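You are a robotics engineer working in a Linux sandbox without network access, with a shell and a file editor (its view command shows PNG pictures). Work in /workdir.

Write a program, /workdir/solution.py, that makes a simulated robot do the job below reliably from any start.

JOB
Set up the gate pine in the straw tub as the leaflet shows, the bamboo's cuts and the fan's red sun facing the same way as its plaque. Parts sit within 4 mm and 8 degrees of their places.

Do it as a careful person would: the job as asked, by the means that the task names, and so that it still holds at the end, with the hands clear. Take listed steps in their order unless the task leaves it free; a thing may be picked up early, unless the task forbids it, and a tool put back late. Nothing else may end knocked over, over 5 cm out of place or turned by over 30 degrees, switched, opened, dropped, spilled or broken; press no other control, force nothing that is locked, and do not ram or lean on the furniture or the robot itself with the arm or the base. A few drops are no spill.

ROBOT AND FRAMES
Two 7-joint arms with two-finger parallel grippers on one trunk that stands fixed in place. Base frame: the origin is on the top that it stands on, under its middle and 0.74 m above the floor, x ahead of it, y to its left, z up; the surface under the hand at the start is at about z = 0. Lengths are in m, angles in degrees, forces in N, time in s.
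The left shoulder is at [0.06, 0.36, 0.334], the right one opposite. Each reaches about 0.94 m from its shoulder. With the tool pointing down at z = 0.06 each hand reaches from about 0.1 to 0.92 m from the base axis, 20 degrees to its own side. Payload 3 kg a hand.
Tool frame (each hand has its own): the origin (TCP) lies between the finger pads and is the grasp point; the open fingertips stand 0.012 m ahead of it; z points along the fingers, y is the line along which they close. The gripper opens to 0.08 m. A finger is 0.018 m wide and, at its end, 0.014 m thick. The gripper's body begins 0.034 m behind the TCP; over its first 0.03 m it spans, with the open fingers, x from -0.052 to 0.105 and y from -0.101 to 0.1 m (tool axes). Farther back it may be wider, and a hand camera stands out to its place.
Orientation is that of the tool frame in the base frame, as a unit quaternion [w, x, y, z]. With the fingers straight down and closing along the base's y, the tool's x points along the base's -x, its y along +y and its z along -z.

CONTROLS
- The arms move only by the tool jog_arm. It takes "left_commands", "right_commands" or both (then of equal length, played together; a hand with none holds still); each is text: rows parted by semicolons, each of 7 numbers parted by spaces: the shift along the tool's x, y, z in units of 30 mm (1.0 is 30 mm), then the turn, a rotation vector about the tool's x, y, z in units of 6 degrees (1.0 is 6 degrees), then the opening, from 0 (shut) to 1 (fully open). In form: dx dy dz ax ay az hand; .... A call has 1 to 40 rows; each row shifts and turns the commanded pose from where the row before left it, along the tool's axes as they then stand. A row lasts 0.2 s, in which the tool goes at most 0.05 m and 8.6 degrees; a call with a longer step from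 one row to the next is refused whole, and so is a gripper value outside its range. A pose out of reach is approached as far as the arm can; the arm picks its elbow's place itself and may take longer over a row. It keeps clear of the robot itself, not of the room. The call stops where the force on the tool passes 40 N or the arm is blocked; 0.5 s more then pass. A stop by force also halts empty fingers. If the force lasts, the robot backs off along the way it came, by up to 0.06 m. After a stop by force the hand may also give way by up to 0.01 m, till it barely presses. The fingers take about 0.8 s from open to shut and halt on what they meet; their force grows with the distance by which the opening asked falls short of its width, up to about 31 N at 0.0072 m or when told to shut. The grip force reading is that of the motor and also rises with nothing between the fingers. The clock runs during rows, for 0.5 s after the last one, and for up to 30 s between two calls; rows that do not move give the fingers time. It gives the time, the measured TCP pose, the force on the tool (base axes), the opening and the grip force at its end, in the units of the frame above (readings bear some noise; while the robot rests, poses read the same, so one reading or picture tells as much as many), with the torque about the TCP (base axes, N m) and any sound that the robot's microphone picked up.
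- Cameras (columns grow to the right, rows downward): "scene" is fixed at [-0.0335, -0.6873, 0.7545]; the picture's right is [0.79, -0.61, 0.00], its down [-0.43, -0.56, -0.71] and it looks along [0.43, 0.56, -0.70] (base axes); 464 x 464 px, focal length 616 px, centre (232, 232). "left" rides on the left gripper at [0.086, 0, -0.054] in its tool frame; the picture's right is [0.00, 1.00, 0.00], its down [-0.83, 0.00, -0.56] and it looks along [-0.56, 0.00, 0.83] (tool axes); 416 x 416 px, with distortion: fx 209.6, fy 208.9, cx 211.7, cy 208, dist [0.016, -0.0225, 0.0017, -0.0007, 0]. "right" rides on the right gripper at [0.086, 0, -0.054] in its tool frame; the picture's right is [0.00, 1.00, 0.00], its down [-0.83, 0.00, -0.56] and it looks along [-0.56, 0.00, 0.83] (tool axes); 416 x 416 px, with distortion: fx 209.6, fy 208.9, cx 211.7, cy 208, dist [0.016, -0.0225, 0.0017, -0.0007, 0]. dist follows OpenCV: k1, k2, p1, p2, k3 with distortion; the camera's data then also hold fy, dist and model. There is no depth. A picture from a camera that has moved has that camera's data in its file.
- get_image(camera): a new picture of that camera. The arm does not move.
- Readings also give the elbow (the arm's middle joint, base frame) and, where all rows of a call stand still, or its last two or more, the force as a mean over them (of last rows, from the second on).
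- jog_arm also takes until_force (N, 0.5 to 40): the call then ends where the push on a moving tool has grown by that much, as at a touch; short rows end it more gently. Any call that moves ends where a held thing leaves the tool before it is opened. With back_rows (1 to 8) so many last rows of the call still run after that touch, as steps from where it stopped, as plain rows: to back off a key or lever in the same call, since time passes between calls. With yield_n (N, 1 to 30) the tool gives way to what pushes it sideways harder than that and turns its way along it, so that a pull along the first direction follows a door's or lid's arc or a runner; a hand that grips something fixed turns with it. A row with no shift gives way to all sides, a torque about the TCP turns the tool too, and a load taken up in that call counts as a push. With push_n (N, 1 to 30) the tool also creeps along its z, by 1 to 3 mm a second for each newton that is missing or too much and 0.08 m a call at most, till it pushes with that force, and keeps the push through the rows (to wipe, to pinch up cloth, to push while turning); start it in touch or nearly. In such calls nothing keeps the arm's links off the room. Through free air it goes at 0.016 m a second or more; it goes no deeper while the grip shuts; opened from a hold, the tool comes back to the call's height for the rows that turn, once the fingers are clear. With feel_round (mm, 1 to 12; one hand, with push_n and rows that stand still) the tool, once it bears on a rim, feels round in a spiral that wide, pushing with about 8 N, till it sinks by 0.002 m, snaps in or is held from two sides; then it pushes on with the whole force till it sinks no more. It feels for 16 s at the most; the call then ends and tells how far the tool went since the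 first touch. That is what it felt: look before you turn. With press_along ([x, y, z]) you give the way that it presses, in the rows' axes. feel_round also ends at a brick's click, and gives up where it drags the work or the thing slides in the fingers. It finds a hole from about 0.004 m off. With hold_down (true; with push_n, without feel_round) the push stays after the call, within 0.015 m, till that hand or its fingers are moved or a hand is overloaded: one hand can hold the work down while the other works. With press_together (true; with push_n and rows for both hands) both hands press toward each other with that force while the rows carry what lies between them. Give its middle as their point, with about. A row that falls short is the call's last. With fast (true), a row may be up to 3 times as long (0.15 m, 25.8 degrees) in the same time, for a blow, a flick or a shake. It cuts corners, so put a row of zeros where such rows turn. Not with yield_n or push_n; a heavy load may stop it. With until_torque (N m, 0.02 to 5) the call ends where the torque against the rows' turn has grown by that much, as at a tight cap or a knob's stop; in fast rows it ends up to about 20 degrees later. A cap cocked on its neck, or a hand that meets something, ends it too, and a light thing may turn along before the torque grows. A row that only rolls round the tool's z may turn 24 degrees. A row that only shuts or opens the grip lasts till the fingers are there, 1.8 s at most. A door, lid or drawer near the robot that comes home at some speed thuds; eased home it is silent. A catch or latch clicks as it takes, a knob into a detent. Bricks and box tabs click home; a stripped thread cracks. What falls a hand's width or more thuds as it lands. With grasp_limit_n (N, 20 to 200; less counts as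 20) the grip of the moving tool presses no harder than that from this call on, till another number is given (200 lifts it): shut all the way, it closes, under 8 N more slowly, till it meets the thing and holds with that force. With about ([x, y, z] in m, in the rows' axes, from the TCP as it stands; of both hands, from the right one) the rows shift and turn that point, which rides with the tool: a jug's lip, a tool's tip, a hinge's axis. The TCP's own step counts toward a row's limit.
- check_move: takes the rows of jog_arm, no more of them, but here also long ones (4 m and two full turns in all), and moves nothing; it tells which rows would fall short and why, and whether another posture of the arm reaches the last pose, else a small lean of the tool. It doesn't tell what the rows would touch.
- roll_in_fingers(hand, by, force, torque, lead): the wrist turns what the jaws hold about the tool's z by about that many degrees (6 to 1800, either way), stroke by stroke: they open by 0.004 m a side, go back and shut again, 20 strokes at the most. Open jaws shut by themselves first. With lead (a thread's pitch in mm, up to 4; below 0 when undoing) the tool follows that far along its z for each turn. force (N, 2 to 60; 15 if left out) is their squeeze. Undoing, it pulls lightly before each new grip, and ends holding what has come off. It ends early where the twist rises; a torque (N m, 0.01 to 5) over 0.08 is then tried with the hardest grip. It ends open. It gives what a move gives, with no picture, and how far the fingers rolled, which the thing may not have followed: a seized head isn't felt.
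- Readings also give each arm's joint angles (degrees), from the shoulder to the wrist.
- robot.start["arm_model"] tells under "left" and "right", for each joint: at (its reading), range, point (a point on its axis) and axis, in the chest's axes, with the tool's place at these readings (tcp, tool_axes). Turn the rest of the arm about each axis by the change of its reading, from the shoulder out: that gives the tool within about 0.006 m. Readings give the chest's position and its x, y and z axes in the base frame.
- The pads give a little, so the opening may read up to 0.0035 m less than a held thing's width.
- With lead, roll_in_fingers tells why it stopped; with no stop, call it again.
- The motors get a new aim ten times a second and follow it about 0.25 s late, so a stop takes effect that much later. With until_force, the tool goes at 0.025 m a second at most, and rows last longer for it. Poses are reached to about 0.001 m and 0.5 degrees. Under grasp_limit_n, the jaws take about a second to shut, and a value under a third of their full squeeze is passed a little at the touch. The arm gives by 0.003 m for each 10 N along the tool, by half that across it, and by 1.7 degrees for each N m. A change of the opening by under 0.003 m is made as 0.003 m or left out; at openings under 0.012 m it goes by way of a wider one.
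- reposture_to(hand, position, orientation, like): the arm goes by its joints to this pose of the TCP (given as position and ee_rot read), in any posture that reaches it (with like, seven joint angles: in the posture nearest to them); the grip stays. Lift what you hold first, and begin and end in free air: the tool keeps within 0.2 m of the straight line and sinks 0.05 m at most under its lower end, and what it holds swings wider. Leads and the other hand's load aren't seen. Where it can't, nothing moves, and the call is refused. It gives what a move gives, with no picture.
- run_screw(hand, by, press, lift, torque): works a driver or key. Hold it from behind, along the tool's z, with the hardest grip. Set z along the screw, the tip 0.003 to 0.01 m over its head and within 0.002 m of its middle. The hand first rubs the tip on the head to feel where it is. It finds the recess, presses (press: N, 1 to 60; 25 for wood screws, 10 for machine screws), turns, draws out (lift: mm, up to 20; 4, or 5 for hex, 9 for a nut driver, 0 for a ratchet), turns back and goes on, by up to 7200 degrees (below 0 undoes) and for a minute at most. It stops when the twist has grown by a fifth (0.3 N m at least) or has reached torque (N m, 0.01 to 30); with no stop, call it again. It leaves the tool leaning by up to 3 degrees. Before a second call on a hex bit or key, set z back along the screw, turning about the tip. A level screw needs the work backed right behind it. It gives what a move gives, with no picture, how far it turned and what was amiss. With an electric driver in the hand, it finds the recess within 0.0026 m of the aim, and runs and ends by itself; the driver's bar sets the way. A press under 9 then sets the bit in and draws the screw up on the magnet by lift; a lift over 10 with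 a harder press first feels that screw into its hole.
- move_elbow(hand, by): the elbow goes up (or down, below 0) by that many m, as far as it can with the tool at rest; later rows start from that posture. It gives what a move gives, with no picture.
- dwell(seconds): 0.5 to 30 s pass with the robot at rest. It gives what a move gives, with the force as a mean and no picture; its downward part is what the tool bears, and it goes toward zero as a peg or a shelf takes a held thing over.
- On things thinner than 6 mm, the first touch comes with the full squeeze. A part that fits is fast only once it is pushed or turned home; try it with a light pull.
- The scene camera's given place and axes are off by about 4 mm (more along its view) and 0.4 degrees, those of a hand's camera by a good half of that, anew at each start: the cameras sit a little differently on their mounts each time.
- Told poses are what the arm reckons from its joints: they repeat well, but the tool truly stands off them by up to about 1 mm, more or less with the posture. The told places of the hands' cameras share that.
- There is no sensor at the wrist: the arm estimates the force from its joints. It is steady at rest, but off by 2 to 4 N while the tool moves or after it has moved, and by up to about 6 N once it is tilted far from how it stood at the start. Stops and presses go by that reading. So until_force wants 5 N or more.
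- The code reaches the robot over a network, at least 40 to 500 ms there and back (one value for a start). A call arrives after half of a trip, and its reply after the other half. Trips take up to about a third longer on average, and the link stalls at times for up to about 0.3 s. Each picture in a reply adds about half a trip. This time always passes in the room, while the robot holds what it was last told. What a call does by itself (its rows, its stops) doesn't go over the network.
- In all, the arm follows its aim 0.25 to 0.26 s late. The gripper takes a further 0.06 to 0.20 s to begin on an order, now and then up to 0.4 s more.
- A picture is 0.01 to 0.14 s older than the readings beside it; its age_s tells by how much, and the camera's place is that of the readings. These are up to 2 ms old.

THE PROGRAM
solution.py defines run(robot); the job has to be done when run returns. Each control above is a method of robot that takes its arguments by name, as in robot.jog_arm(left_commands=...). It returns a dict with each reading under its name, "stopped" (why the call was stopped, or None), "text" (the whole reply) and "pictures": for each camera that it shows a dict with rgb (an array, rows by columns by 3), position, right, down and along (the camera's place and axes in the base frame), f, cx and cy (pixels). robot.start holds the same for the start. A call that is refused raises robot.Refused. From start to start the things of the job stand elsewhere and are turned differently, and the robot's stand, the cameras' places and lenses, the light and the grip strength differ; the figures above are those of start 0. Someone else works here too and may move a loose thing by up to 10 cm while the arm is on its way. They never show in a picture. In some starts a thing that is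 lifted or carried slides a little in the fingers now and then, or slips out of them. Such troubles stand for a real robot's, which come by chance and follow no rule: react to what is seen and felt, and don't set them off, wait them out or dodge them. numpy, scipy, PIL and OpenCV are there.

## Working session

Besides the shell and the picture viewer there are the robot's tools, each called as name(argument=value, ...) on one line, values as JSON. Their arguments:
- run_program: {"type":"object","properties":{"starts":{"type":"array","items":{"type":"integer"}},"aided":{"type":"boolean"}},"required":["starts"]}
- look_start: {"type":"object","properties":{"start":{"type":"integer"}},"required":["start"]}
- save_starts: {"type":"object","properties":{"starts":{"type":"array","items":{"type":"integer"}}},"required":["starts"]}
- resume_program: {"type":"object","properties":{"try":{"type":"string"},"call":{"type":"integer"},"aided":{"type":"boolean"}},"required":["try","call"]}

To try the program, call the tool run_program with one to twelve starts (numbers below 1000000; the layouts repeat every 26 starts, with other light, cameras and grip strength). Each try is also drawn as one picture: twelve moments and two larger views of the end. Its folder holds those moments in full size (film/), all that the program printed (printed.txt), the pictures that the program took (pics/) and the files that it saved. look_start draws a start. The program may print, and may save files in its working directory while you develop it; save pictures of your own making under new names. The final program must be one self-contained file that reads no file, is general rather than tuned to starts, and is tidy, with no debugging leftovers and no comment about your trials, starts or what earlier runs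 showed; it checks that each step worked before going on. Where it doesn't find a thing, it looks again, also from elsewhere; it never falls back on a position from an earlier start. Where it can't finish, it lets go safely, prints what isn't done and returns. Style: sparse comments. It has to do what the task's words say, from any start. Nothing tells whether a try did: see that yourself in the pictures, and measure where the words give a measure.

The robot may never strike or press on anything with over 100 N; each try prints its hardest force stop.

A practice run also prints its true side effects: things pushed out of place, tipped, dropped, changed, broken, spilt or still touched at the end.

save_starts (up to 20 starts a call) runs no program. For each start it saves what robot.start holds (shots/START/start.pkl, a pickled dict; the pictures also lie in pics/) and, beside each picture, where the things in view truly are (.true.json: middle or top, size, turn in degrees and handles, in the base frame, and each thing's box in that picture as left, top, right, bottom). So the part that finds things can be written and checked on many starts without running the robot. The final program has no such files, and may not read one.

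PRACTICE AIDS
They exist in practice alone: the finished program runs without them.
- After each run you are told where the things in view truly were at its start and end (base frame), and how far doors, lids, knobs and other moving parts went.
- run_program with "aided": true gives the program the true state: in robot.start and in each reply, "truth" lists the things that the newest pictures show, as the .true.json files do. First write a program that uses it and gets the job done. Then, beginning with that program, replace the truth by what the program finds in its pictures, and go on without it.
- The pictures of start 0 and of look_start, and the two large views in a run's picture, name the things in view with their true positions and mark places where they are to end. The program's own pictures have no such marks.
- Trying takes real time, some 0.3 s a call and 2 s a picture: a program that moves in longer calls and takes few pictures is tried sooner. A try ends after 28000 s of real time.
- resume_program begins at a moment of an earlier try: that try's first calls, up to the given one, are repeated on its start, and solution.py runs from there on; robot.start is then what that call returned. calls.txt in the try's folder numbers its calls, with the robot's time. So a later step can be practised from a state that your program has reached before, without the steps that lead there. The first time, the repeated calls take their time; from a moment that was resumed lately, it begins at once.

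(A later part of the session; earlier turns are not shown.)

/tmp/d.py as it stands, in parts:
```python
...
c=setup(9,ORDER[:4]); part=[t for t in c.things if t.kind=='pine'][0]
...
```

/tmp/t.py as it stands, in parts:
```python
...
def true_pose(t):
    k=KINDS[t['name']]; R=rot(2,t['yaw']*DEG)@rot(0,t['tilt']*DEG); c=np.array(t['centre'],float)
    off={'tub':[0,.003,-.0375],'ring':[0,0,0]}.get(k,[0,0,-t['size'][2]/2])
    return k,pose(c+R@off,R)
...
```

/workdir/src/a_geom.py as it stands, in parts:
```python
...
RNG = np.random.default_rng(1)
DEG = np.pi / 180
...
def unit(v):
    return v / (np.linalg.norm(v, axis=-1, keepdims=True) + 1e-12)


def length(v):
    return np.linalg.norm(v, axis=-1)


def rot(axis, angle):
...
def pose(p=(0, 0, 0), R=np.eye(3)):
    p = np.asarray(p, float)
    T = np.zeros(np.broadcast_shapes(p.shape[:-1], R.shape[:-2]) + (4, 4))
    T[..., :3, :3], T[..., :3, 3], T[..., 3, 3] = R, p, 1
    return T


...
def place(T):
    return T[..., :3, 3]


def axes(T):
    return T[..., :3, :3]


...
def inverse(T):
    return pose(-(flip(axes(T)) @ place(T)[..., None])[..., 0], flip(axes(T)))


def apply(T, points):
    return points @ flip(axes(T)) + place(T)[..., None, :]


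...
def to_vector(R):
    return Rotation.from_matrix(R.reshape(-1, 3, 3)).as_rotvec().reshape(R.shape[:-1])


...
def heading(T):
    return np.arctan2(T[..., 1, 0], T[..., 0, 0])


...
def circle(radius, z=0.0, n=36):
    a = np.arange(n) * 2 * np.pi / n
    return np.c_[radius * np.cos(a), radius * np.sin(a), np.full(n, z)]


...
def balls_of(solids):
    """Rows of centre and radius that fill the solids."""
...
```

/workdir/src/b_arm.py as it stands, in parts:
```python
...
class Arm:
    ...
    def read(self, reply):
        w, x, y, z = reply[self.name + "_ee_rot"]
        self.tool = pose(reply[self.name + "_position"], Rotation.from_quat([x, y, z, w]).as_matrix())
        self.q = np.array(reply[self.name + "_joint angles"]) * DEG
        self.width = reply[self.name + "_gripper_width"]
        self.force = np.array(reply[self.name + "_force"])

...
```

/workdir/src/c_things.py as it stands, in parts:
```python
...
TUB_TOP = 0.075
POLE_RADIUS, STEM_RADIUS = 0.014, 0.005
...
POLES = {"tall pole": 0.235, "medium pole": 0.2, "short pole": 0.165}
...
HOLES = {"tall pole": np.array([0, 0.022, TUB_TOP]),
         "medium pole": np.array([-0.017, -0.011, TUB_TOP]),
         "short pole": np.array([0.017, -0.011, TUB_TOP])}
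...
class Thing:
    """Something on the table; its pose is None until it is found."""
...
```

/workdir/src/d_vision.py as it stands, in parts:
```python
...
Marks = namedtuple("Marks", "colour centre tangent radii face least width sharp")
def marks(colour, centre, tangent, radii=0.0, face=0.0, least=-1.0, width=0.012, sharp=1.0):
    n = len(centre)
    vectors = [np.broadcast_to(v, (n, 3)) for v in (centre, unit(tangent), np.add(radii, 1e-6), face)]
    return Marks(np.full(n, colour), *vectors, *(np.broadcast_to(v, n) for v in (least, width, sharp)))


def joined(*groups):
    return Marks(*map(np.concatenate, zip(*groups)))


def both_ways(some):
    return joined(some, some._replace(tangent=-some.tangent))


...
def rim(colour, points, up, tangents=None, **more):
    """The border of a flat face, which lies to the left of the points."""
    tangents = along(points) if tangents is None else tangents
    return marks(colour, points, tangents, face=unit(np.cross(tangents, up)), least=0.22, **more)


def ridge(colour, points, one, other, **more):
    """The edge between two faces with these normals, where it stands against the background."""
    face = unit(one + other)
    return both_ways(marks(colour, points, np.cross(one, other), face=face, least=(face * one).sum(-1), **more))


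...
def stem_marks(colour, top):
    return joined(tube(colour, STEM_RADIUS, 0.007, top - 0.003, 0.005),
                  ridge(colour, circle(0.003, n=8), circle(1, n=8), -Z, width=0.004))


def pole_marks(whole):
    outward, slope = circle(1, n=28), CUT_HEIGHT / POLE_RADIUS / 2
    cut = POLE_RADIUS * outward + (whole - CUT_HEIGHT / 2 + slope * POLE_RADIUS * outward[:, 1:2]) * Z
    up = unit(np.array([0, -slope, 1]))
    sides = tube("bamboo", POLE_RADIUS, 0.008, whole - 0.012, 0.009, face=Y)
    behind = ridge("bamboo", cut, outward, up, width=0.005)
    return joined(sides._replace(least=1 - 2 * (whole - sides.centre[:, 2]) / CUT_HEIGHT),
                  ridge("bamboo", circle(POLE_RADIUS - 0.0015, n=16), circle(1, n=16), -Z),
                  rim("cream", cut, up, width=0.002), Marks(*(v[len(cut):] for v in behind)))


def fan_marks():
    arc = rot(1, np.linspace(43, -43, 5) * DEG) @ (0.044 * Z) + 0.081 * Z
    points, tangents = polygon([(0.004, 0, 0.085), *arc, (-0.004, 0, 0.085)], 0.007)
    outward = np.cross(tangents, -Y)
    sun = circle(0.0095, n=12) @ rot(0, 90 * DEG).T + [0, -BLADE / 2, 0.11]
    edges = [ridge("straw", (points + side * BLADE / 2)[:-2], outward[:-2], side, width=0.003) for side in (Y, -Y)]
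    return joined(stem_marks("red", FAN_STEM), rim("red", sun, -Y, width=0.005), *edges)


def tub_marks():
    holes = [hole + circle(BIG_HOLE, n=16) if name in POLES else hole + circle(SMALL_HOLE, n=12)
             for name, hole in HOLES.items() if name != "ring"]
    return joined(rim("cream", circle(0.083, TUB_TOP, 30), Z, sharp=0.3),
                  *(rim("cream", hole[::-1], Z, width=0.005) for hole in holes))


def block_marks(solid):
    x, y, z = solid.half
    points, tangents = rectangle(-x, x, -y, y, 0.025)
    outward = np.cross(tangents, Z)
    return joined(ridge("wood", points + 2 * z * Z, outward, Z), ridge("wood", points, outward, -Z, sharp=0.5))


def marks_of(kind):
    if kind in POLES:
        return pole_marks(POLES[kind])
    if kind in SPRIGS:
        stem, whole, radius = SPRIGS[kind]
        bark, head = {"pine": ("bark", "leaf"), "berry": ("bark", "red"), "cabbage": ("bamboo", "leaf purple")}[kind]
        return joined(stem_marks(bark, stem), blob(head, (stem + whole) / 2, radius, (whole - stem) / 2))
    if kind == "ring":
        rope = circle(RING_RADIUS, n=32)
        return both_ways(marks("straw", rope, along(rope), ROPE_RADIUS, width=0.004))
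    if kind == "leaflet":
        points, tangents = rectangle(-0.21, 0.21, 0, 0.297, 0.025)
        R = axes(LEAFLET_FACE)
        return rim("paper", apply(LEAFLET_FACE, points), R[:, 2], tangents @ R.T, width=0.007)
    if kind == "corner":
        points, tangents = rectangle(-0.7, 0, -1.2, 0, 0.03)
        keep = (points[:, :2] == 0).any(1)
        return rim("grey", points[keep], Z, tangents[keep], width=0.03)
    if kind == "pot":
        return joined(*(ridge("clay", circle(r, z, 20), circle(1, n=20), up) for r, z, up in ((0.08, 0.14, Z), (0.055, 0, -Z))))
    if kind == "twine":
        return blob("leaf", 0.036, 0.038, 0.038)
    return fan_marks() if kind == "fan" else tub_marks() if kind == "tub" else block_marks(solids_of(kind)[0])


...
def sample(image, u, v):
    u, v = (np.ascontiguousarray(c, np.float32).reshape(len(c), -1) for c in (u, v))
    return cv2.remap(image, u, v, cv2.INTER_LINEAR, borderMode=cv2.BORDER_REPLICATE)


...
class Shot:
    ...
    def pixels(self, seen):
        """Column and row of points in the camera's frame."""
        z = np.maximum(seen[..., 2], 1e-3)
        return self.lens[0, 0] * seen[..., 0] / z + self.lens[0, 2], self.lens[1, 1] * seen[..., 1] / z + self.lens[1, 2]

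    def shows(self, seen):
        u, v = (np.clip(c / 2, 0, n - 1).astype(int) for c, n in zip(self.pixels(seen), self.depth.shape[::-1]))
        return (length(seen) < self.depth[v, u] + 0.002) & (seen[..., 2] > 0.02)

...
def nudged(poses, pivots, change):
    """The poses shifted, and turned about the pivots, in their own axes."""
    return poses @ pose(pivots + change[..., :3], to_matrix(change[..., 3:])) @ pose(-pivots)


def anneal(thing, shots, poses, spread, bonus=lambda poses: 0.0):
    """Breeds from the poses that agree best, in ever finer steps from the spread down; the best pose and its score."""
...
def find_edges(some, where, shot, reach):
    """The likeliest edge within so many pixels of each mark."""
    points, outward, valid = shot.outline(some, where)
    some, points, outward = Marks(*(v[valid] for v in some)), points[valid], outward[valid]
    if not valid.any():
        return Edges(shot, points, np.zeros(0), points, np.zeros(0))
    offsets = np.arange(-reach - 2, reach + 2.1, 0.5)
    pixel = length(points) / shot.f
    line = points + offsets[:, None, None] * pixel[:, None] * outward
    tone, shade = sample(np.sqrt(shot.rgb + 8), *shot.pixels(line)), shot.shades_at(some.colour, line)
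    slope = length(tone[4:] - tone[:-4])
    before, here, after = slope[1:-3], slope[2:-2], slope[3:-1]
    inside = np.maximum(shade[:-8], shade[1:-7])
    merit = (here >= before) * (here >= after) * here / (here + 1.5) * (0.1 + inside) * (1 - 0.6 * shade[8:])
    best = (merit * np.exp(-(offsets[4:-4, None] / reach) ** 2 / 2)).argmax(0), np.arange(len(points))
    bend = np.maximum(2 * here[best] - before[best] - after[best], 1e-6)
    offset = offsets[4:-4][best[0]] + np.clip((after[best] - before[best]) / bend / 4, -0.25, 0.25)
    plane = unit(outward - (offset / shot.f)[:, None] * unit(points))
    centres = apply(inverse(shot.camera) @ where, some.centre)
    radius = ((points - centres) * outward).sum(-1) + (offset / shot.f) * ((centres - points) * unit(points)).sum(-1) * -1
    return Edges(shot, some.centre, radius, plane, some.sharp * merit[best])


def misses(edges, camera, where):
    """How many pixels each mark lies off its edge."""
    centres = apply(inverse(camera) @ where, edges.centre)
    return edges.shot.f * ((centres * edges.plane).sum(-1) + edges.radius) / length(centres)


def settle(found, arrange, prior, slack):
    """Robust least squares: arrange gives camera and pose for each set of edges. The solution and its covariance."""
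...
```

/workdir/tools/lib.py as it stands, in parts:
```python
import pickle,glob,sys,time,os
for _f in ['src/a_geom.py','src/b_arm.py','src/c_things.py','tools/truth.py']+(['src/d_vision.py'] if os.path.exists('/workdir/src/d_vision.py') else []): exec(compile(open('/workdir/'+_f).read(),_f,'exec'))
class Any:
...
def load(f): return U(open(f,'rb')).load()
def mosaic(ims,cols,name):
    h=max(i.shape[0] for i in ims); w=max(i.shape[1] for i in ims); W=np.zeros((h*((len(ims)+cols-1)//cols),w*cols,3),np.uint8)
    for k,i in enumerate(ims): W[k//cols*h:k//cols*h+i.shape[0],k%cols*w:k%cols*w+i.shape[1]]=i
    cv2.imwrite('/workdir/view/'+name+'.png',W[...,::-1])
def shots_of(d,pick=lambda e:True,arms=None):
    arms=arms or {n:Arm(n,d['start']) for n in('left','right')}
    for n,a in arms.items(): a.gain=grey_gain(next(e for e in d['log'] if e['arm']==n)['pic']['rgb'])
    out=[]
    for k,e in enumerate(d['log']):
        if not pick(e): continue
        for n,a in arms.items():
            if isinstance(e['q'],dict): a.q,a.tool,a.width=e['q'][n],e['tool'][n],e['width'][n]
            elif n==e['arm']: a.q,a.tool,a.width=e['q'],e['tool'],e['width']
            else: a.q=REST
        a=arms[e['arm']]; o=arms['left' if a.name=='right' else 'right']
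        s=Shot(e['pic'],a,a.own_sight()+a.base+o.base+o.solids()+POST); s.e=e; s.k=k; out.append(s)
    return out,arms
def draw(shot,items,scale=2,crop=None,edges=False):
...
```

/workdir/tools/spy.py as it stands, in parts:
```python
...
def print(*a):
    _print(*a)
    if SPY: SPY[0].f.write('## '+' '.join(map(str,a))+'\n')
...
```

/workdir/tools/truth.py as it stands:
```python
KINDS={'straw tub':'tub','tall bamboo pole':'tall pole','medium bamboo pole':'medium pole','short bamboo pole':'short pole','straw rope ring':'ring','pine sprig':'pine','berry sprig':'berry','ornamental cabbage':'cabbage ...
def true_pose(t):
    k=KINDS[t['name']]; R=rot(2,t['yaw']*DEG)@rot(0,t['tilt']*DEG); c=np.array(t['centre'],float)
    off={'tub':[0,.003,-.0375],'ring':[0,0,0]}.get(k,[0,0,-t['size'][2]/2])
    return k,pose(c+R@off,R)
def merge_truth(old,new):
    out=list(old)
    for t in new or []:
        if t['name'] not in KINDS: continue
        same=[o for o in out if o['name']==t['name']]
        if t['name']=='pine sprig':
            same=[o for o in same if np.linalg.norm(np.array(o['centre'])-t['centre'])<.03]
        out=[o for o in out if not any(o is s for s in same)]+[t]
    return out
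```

View /workdir/view/a.png

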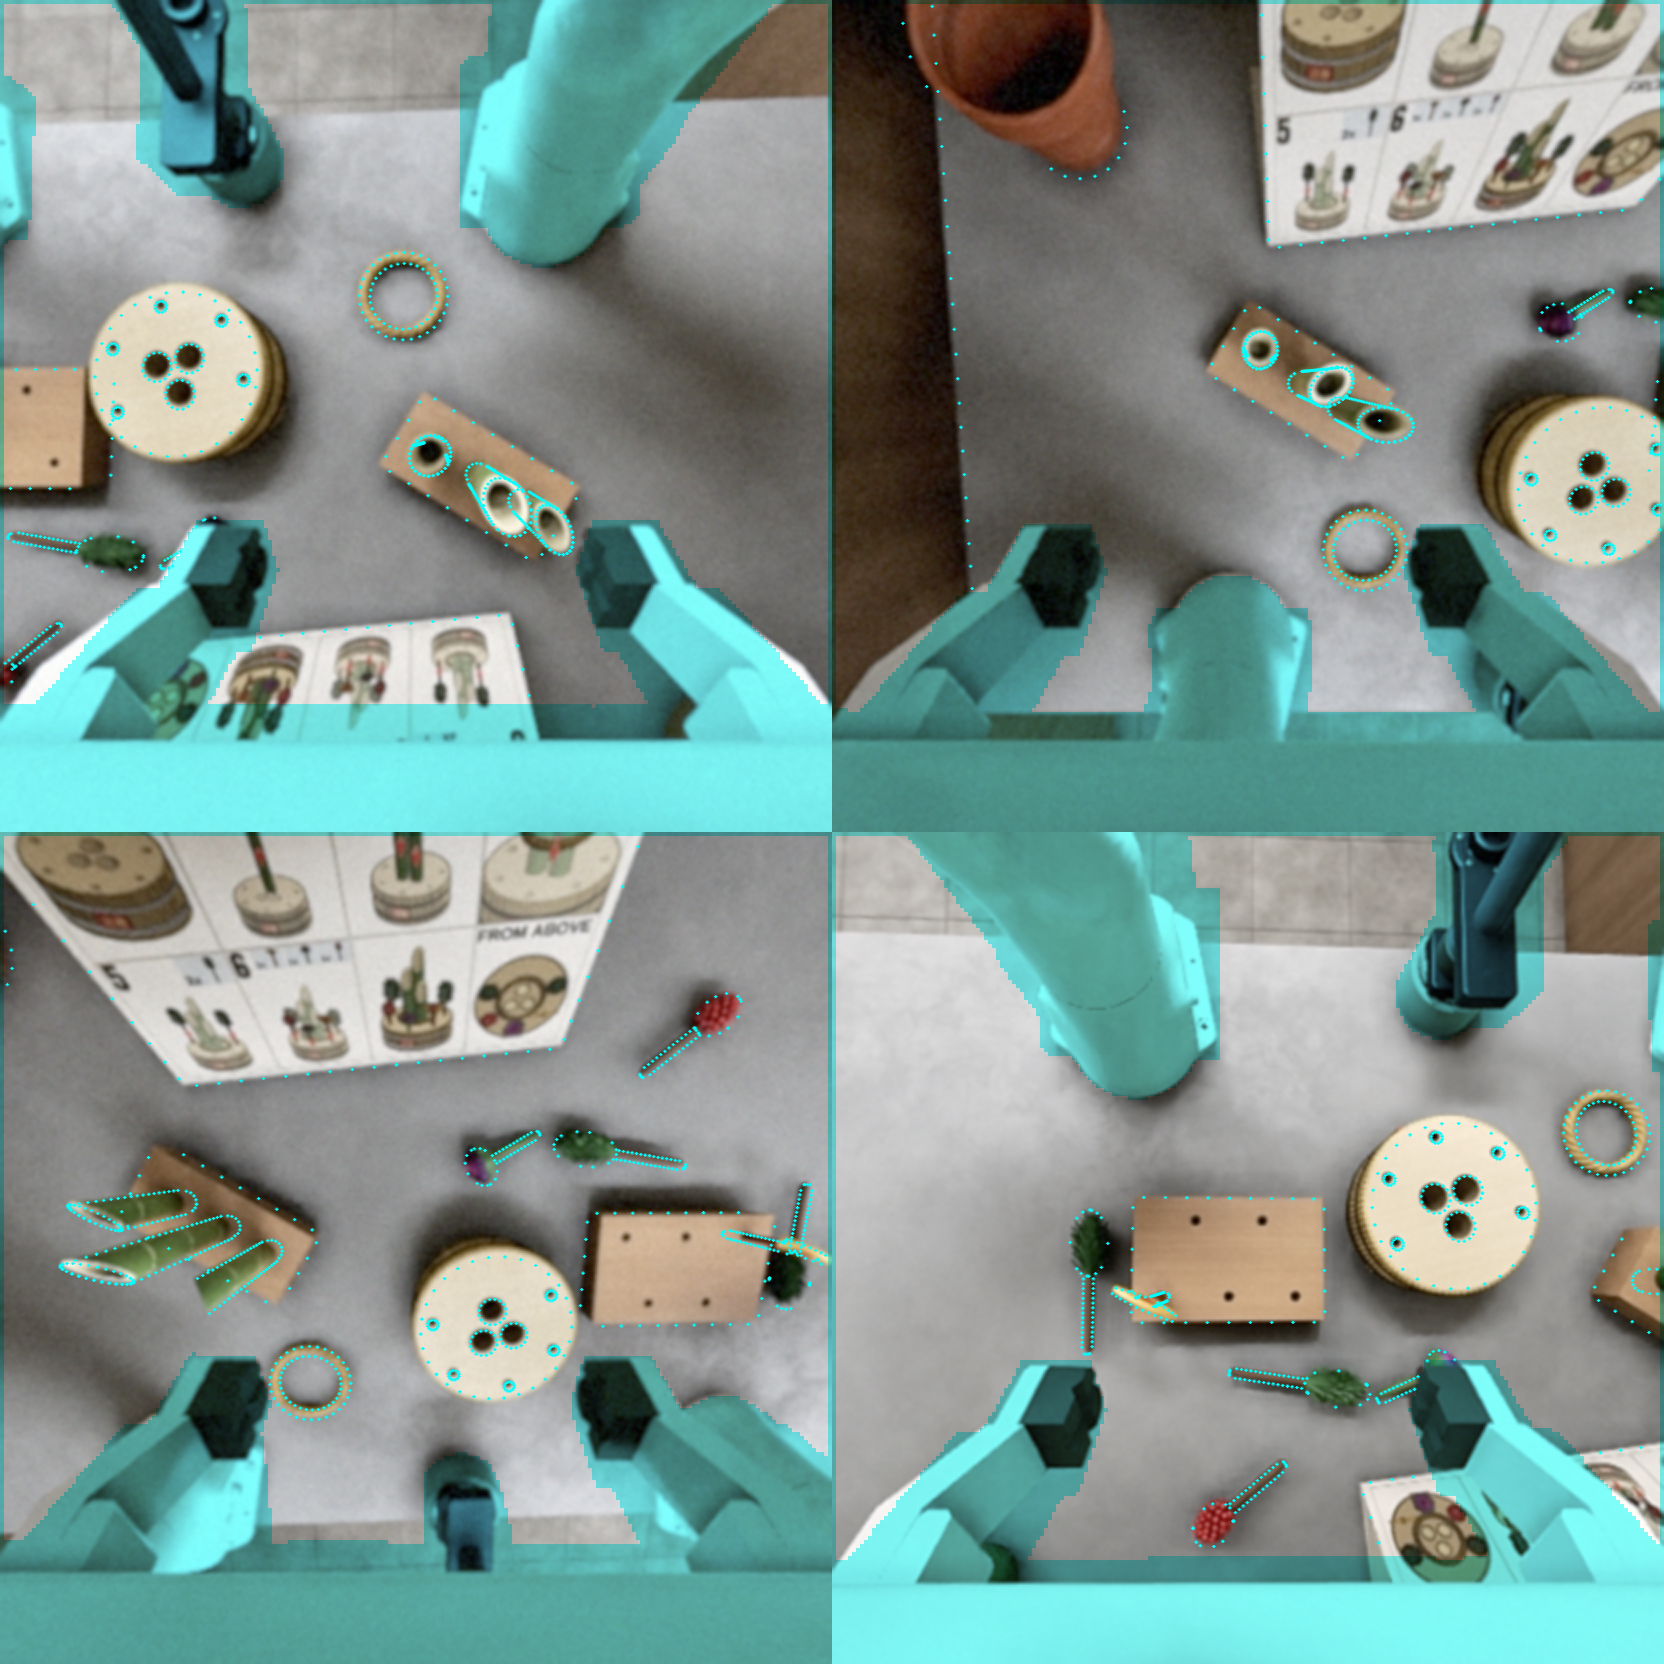

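```bash
cd /workdir && python3 - <<'E'
p='/workdir/src/d_vision.py'; s=open(p).read()
s=s.replace('''    """The edge between two faces with these normals, where it stands against the background."""
    face = unit(one + other)
    return both_ways(marks(colour, points, np.cross(one, other), face=face, least=(face * one).sum(-1), **more))
''','''    """The edge between two faces with these normals, while the one shows and the other is hidden."""
    face = unit(one + other)
    return marks(colour, points, np.cross(one, other), face=face, least=(face * one).sum(-1), **more)
''')
s=s.replace('''                  ridge(colour, circle(0.003, n=8), circle(1, n=8), -Z, width=0.004))''','''                  both_ways(ridge(colour, circle(0.003, n=8), circle(1, n=8), -Z, width=0.004)))''')
s=s.replace('''    behind = ridge("bamboo", cut, outward, up, width=0.005)
''','')
s=s.replace('''                  ridge("bamboo", circle(POLE_RADIUS - 0.0015, n=16), circle(1, n=16), -Z),
                  rim("cream", cut, up, width=0.002), Marks(*(v[len(cut):] for v in behind)))''','''                  both_ways(ridge("bamboo", circle(POLE_RADIUS - 0.0015, n=16), circle(1, n=16), -Z)),
                  rim("cream", cut, up, width=0.002), ridge("bamboo", cut, outward, up, width=0.005))''')
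s=s.replace('''rim("red", sun, -Y, width=0.005), *edges)''','''rim("red", sun, -Y, width=0.005), both_ways(joined(*edges)))''')
s=s.replace('''    return joined(ridge("wood", points + 2 * z * Z, outward, Z), ridge("wood", points, outward, -Z, sharp=0.5))''','''    return joined(both_ways(ridge("wood", points + 2 * z * Z, outward, Z)), ridge("wood", points, outward, -Z, sharp=0.5))''')
s=s.replace('''        return joined(*(ridge("clay", circle(r, z, 20), circle(1, n=20), up) for r, z, up in ((0.08, 0.14, Z), (0.055, 0, -Z))))''','''        return joined(rim("clay", circle(0.08, 0.14, 24), Z), ridge("clay", circle(0.052, 0, 16), circle(1, n=16), -Z))''')
s=s.replace('''    plane = unit(outward - (offset / shot.f)[:, None] * unit(points))
    centres = apply(inverse(shot.camera) @ where, some.centre)
    radius = ((points - centres) * outward).sum(-1) + (offset / shot.f) * ((centres - points) * unit(points)).sum(-1) * -1
''','''    sight = unit(points + (offset * pixel)[:, None] * outward)
    plane = unit(outward - (outward * sight).sum(-1, keepdims=True) * sight)
    radius = ((points - apply(inverse(shot.camera) @ where, some.centre)) * outward).sum(-1)
''')
s=s.replace("circle(0.083, TUB_TOP, 30)","circle(0.085, TUB_TOP, 30)")
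s+='''def token_places(thing, shots, count):
    """The places over the table from which the thing's telling colour shows best."""
    heights = np.arange(0.006, 0.14, 0.012) if thing.loose else [thing.token[2]]
    grid = np.stack(np.meshgrid(np.arange(-0.14, 0.86, 0.007), np.arange(-0.85, 0.92, 0.007), heights), -1)
    grid = grid.reshape(-1, len(heights), 3).astype(np.float32)
    votes = 0.0
    for shot in shots:
        seen = apply(inverse(shot.camera).astype(np.float32), grid).reshape(len(heights), -1, 3)
        shade = cv2.GaussianBlur(shot.shade(thing.colour), (0, 0), 1.2 if thing.loose else 7)
        votes = votes + shot.shows(seen) * (sample(shade, *shot.pixels(seen)) - 0.35)
    votes, grid = votes.ravel(), grid.reshape(-1, 3)
    votes, grid = votes[votes > 0.15], grid[votes > 0.15]
    out = []
    while len(votes) and len(out) < count:
        out.append(grid[votes.argmax()])
        far = length(grid - out[-1]) > (0.05 if thing.loose else 0.1)
        votes, grid = votes[far], grid[far]
    return out


def standing_on_table(thing):
    """A bonus for poses in which the thing neither floats nor sinks into the table."""
    balls = balls_of(thing.shape)

    def bonus(poses):
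        low = (apply(poses, balls[:, :3])[..., 2] - balls[:, 3]).min(-1)
        return -2000 * np.maximum(-0.004 - low, 0) - 100 * np.maximum(low - 0.045, 0)
    return bonus if thing.loose else lambda poses: 0.0


def seek(thing, shots, places):
    """The best pose and score of the thing, turned any way, with its telling point near one of the places."""
    best = None, 0.0
    for point in places:
        n = 1500
        if thing.loose:
            tilts = np.where(RNG.random(n) < 0.7, RNG.integers(3, size=n) * np.pi / 2 + RNG.normal(0, 0.12, n), RNG.uniform(0, np.pi, n))
            R = rot(2, RNG.uniform(0, 7, n)) @ rot(0, tilts) @ rot(2, RNG.uniform(0, 7, n))
            scatter = RNG.normal(0, 0.02 if thing.kind in POLES else 0.004, (n, 3)) * [1, 1, 0.3]
        else:
            R = rot(2, RNG.uniform(-np.pi, np.pi, n))
            scatter = RNG.normal(0, 0.1 if thing.kind == "leaflet" else 0.04, (n, 3)) * [1, 1, 0]
        seeds = pose(point + scatter, R) @ pose(-thing.token)
        best = max(best, anneal(thing, shots, seeds, 0.006 if thing.loose else 0.015, standing_on_table(thing)), key=lambda b: b[1])
    return best


def calibrate(arms, tub, shots):
    """Finds how the cameras really sit on the hands, together with the tub's pose."""
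    prior = np.r_[np.tile([0.003] * 3 + [0.006] * 3, len(arms)), 0.01 * tub.freedom + 1e-7]
    for reach in (8, 4, 2):
        found = [find_edges(tub.marks, tub.pose, shot, reach) for shot in shots]

        def changed(x):
            eyes = {arm: nudged(arm.eye, 0 * Z, part) for arm, part in zip(arms, x.reshape(-1, 6))}
            return eyes, nudged(tub.pose, 0 * Z, x[-6:])

        def arrange(x):
            eyes, where = changed(x)
            return [(shot.told @ eyes[shot.arm], where) for shot in shots]

        eyes, tub.pose = changed(settle(found, arrange, prior, reach * 0.6)[0])
        for arm in arms:
            arm.eye = eyes[arm]


'''
open(p,'w').write(s)
E
cat > /tmp/t2.py <<'E'
exec(open('/workdir/tools/lib.py').read())
for f in sorted(glob.glob('/workdir/runs/01[24]*/data.pkl'))+sorted(glob.glob('/workdir/runs/009*/data.pkl')):
    d=load(f)
    if not isinstance(d,dict) or 'log' not in d: continue
    if '009_start30' in f: print([e['tag'] for e in d['log']])
    S,arms=shots_of(d,lambda e:e['tag'][:3] in('sur','cal','tub'))
    tub=Thing('tub'); t=time.time(); sv=S[:6]
    tub.pose,sc=seek(tub,sv,token_places(tub,sv,3)); T=[true_pose(x)[1] for x in S[-1].e['truth'] if x['name']=='straw tub'][0]
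    def err(): D=inverse(T)@tub.pose; return np.round(np.r_[place(D)[:2]*1000,heading(D)/DEG],1)
    e0=err(); t=time.time()-t
    calibrate(list(arms.values()),tub,S)
    r=[]
    for s in S[6:]:
        e=find_edges(tub.marks,tub.pose,s,2); m=misses(e,s.camera,tub.pose); k=e.weight>.35; r.append(np.sqrt((m[k]**2).mean()))
    print(f.split('/')[-2],'%.1fs score %.0f'%(t,sc),e0,err(),[np.round(np.r_[place(a.eye)*1000,to_vector(axes(a.eye))/DEG],1).tolist() for a in arms.values()],np.round(r,1))
E
python3 /tmp/t2.py
```

```text
Traceback (most recent call last):
  File "/tmp/t2.py", line 8, in <module>
    tub.pose,sc=seek(tub,sv,token_places(tub,sv,3)); T=[true_pose(x)[1] for x in S[-1].e['truth'] if x['name']=='straw tub'][0]
                            ~~~~~~~~~~~~^^^^^^^^^^
  File "src/d_vision.py", line 379, in token_places
    votes = votes + shot.shows(seen) * (sample(shade, *shot.pixels(seen)) - 0.35)
                                        ~~~~~~^^^^^^^^^^^^^^^^^^^^^^^^^^^
  File "src/d_vision.py", line 160, in sample
    return cv2.remap(image, u, v, cv2.INTER_LINEAR, borderMode=cv2.BORDER_REPLICATE)
           ~~~~~~~~~^^^^^^^^^^^^^^^^^^^^^^^^^^^^^^^^^^^^^^^^^^^^^^^^^^^^^^^^^^^^^^^^
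cv2.error: OpenCV(4.12.0) /io/opencv/modules/imgproc/src/imgwarp.cpp:1713: error: (-215:Assertion failed) dst.cols < SHRT_MAX && dst.rows < SHRT_MAX && src.cols < SHRT_MAX && src.rows < SHRT_MAX in function 'remap'
```

```bash
cd /workdir && python3 - <<'E'
p='/workdir/src/d_vision.py'; s=open(p).read()
s=s.replace('''    grid = grid.reshape(-1, len(heights), 3).astype(np.float32)
''','''    grid = grid.reshape(len(grid), -1, 3).astype(np.float32)
''').replace('''grid).reshape(len(heights), -1, 3)''','grid)')
open(p,'w').write(s)
E
python3 /tmp/t2.py
```

```text
012_start56 2.2s score 247 [ 0.4 -2.3 -0.2] [ 0.5 -0.9  0.2] [[-0.3, -3.3, -2.4, -0.3, 0.1, -0.3], [0.1, 1.3, 2.5, 0.3, -0.2, -0.3]] [0.9 0.9 1.  1.2 1.3 1.3]
014_start52 2.1s score 260 [ 0.5 -2.1  0.1] [-0.  -1.2 -0.2] [[0.9, 0.4, -2.4, -0.2, -0.0, 0.2], [-0.4, 0.0, -3.7, 0.0, 0.1, 0.2]] [1.1 1.2 1.  0.7 0.9 0.6]
014_start53 2.1s score 188 [ 0.2  2.9 -0.2] [0.5 0.2 0.4] [[-1.7, -1.6, 1.0, -0.3, -0.0, -0.1], [-1.9, 0.9, -6.4, -0.3, -0.0, 0.1]] [0.7 0.6 1.1 1.2 1.2 1. ]
014_start59 2.1s score 183 [-1.3  1.3 -0. ] [-0.   1.3 -0. ] [[2.2, -1.1, -0.2, -0.3, -0.3, -0.4], [-0.0, 2.0, 2.9, -0.2, 0.1, 0.1]] [1.3 1.  1.1 0.5 0.5 0.4]
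014_start64 2.1s score 199 [ 4.   2.5 -0.1] [0.2 1.6 0.1] [[0.8, -5.7, 3.4, -0.2, 0.1, -0.4], [2.0, -0.4, -4.6, -0.2, -0.2, -0.2]] [1.3 1.3 1.2 0.9 0.8 0.7]
['survey', 'survey', 'survey', 'survey', 'survey', 'survey', 'tub', 'tub', 'tub', 'tall pole', 'tall pole', 'ring', 'ring', 'pine', 'pine', 'tub', 'tub', 'tub', 'pine', 'pine', 'berry', 'berry', 'cabbage', 'cabbage', 'fan', 'fan']Traceback (most recent call last):
  File "/tmp/t2.py", line 6, in <module>
    S,arms=shots_of(d,lambda e:e['tag'][:3] in('sur','cal','tub'))
           ~~~~~~~~^^^^^^^^^^^^^^^^^^^^^^^^^^^^^^^^^^^^^^^^^^^^^^^
  File "<string>", line 21, in shots_of
IndexError: only integers, slices (`:`), ellipsis (`...`), numpy.newaxis (`None`) and integer or boolean arrays are valid indices
```

```bash
cd /workdir && sed -i "s/if isinstance(e\['q'\],dict): a.q,a.tool,a.width=e\['q'\]\[n\],e\['tool'\]\[n\],e\['width'\]\[n\]/if isinstance(e['q'],dict): a.q,a.tool,a.width=e['q'][n],e['tool'][n] if isinstance(e['tool'],dict) else a.frames(e['q'][n])[7],e['width'][n] if isinstance(e['width'],dict) else .08/" tools/lib.py && cat > /tmp/t3.py <<'E'
exec(open('/workdir/tools/lib.py').read())
ims=[]; R=[]
for f in sorted(glob.glob('/workdir/runs/01[24]*/data.pkl')):
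    d=load(f); S,arms=shots_of(d,lambda e:e['tag'][:3] in('sur','cal','tub'))
    tub=Thing('tub',[true_pose(x)[1] for x in S[-1].e['truth'] if x['name']=='straw tub'][0])
    calibrate(list(arms.values()),tub,S)
    for s in S[6:]:
        e=find_edges(tub.marks,tub.pose,s,3); m=misses(e,s.camera,tub.pose)*length(apply(inverse(s.camera)@tub.pose,e.centre))/s.f*1000
        R+=[(*c[:2],x) for c,x,w in zip(e.centre,m,e.weight) if w>.1]
    for s in S[6::3]: ims.append(draw(s,[(tub,tub.pose,(0,255,255))],4,600))
R=np.array(R)
for n,h in list(HOLES.items()):
    r=length(R[:,:2]-h[:2]); k=r<(.0155 if n in POLES else .007) if n!='ring' else r>.08
    u=unit(R[k,:2]-h[:2]); x=np.linalg.lstsq(np.c_[u,np.ones(k.sum())],R[k,2]*(1 if n!='ring' else -1),rcond=None); print(n,k.sum(),x[0].round(2),np.sqrt(x[1]/k.sum()).round(2))
mosaic(ims[:6],3,'a')
E
python3 /tmp/t3.py
```

```text
tall pole 471 [-0.07  0.   -0.46] [0.66]
medium pole 465 [-0.09 -0.09 -0.45] [0.67]
short pole 467 [-0.01 -0.11 -0.47] [0.68]
left pine 350 [-0.21 -0.03 -0.42] [0.68]
right pine 356 [ 0.06 -0.08 -0.57] [0.72]
fan 347 [ 0.05 -0.21 -0.59] [0.75]
cabbage 338 [-0.   -0.17 -0.62] [0.69]
berry 342 [-0.08 -0.14 -0.55] [0.67]
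ring 343 [-0.04 -0.02  1.81] [0.59]
```

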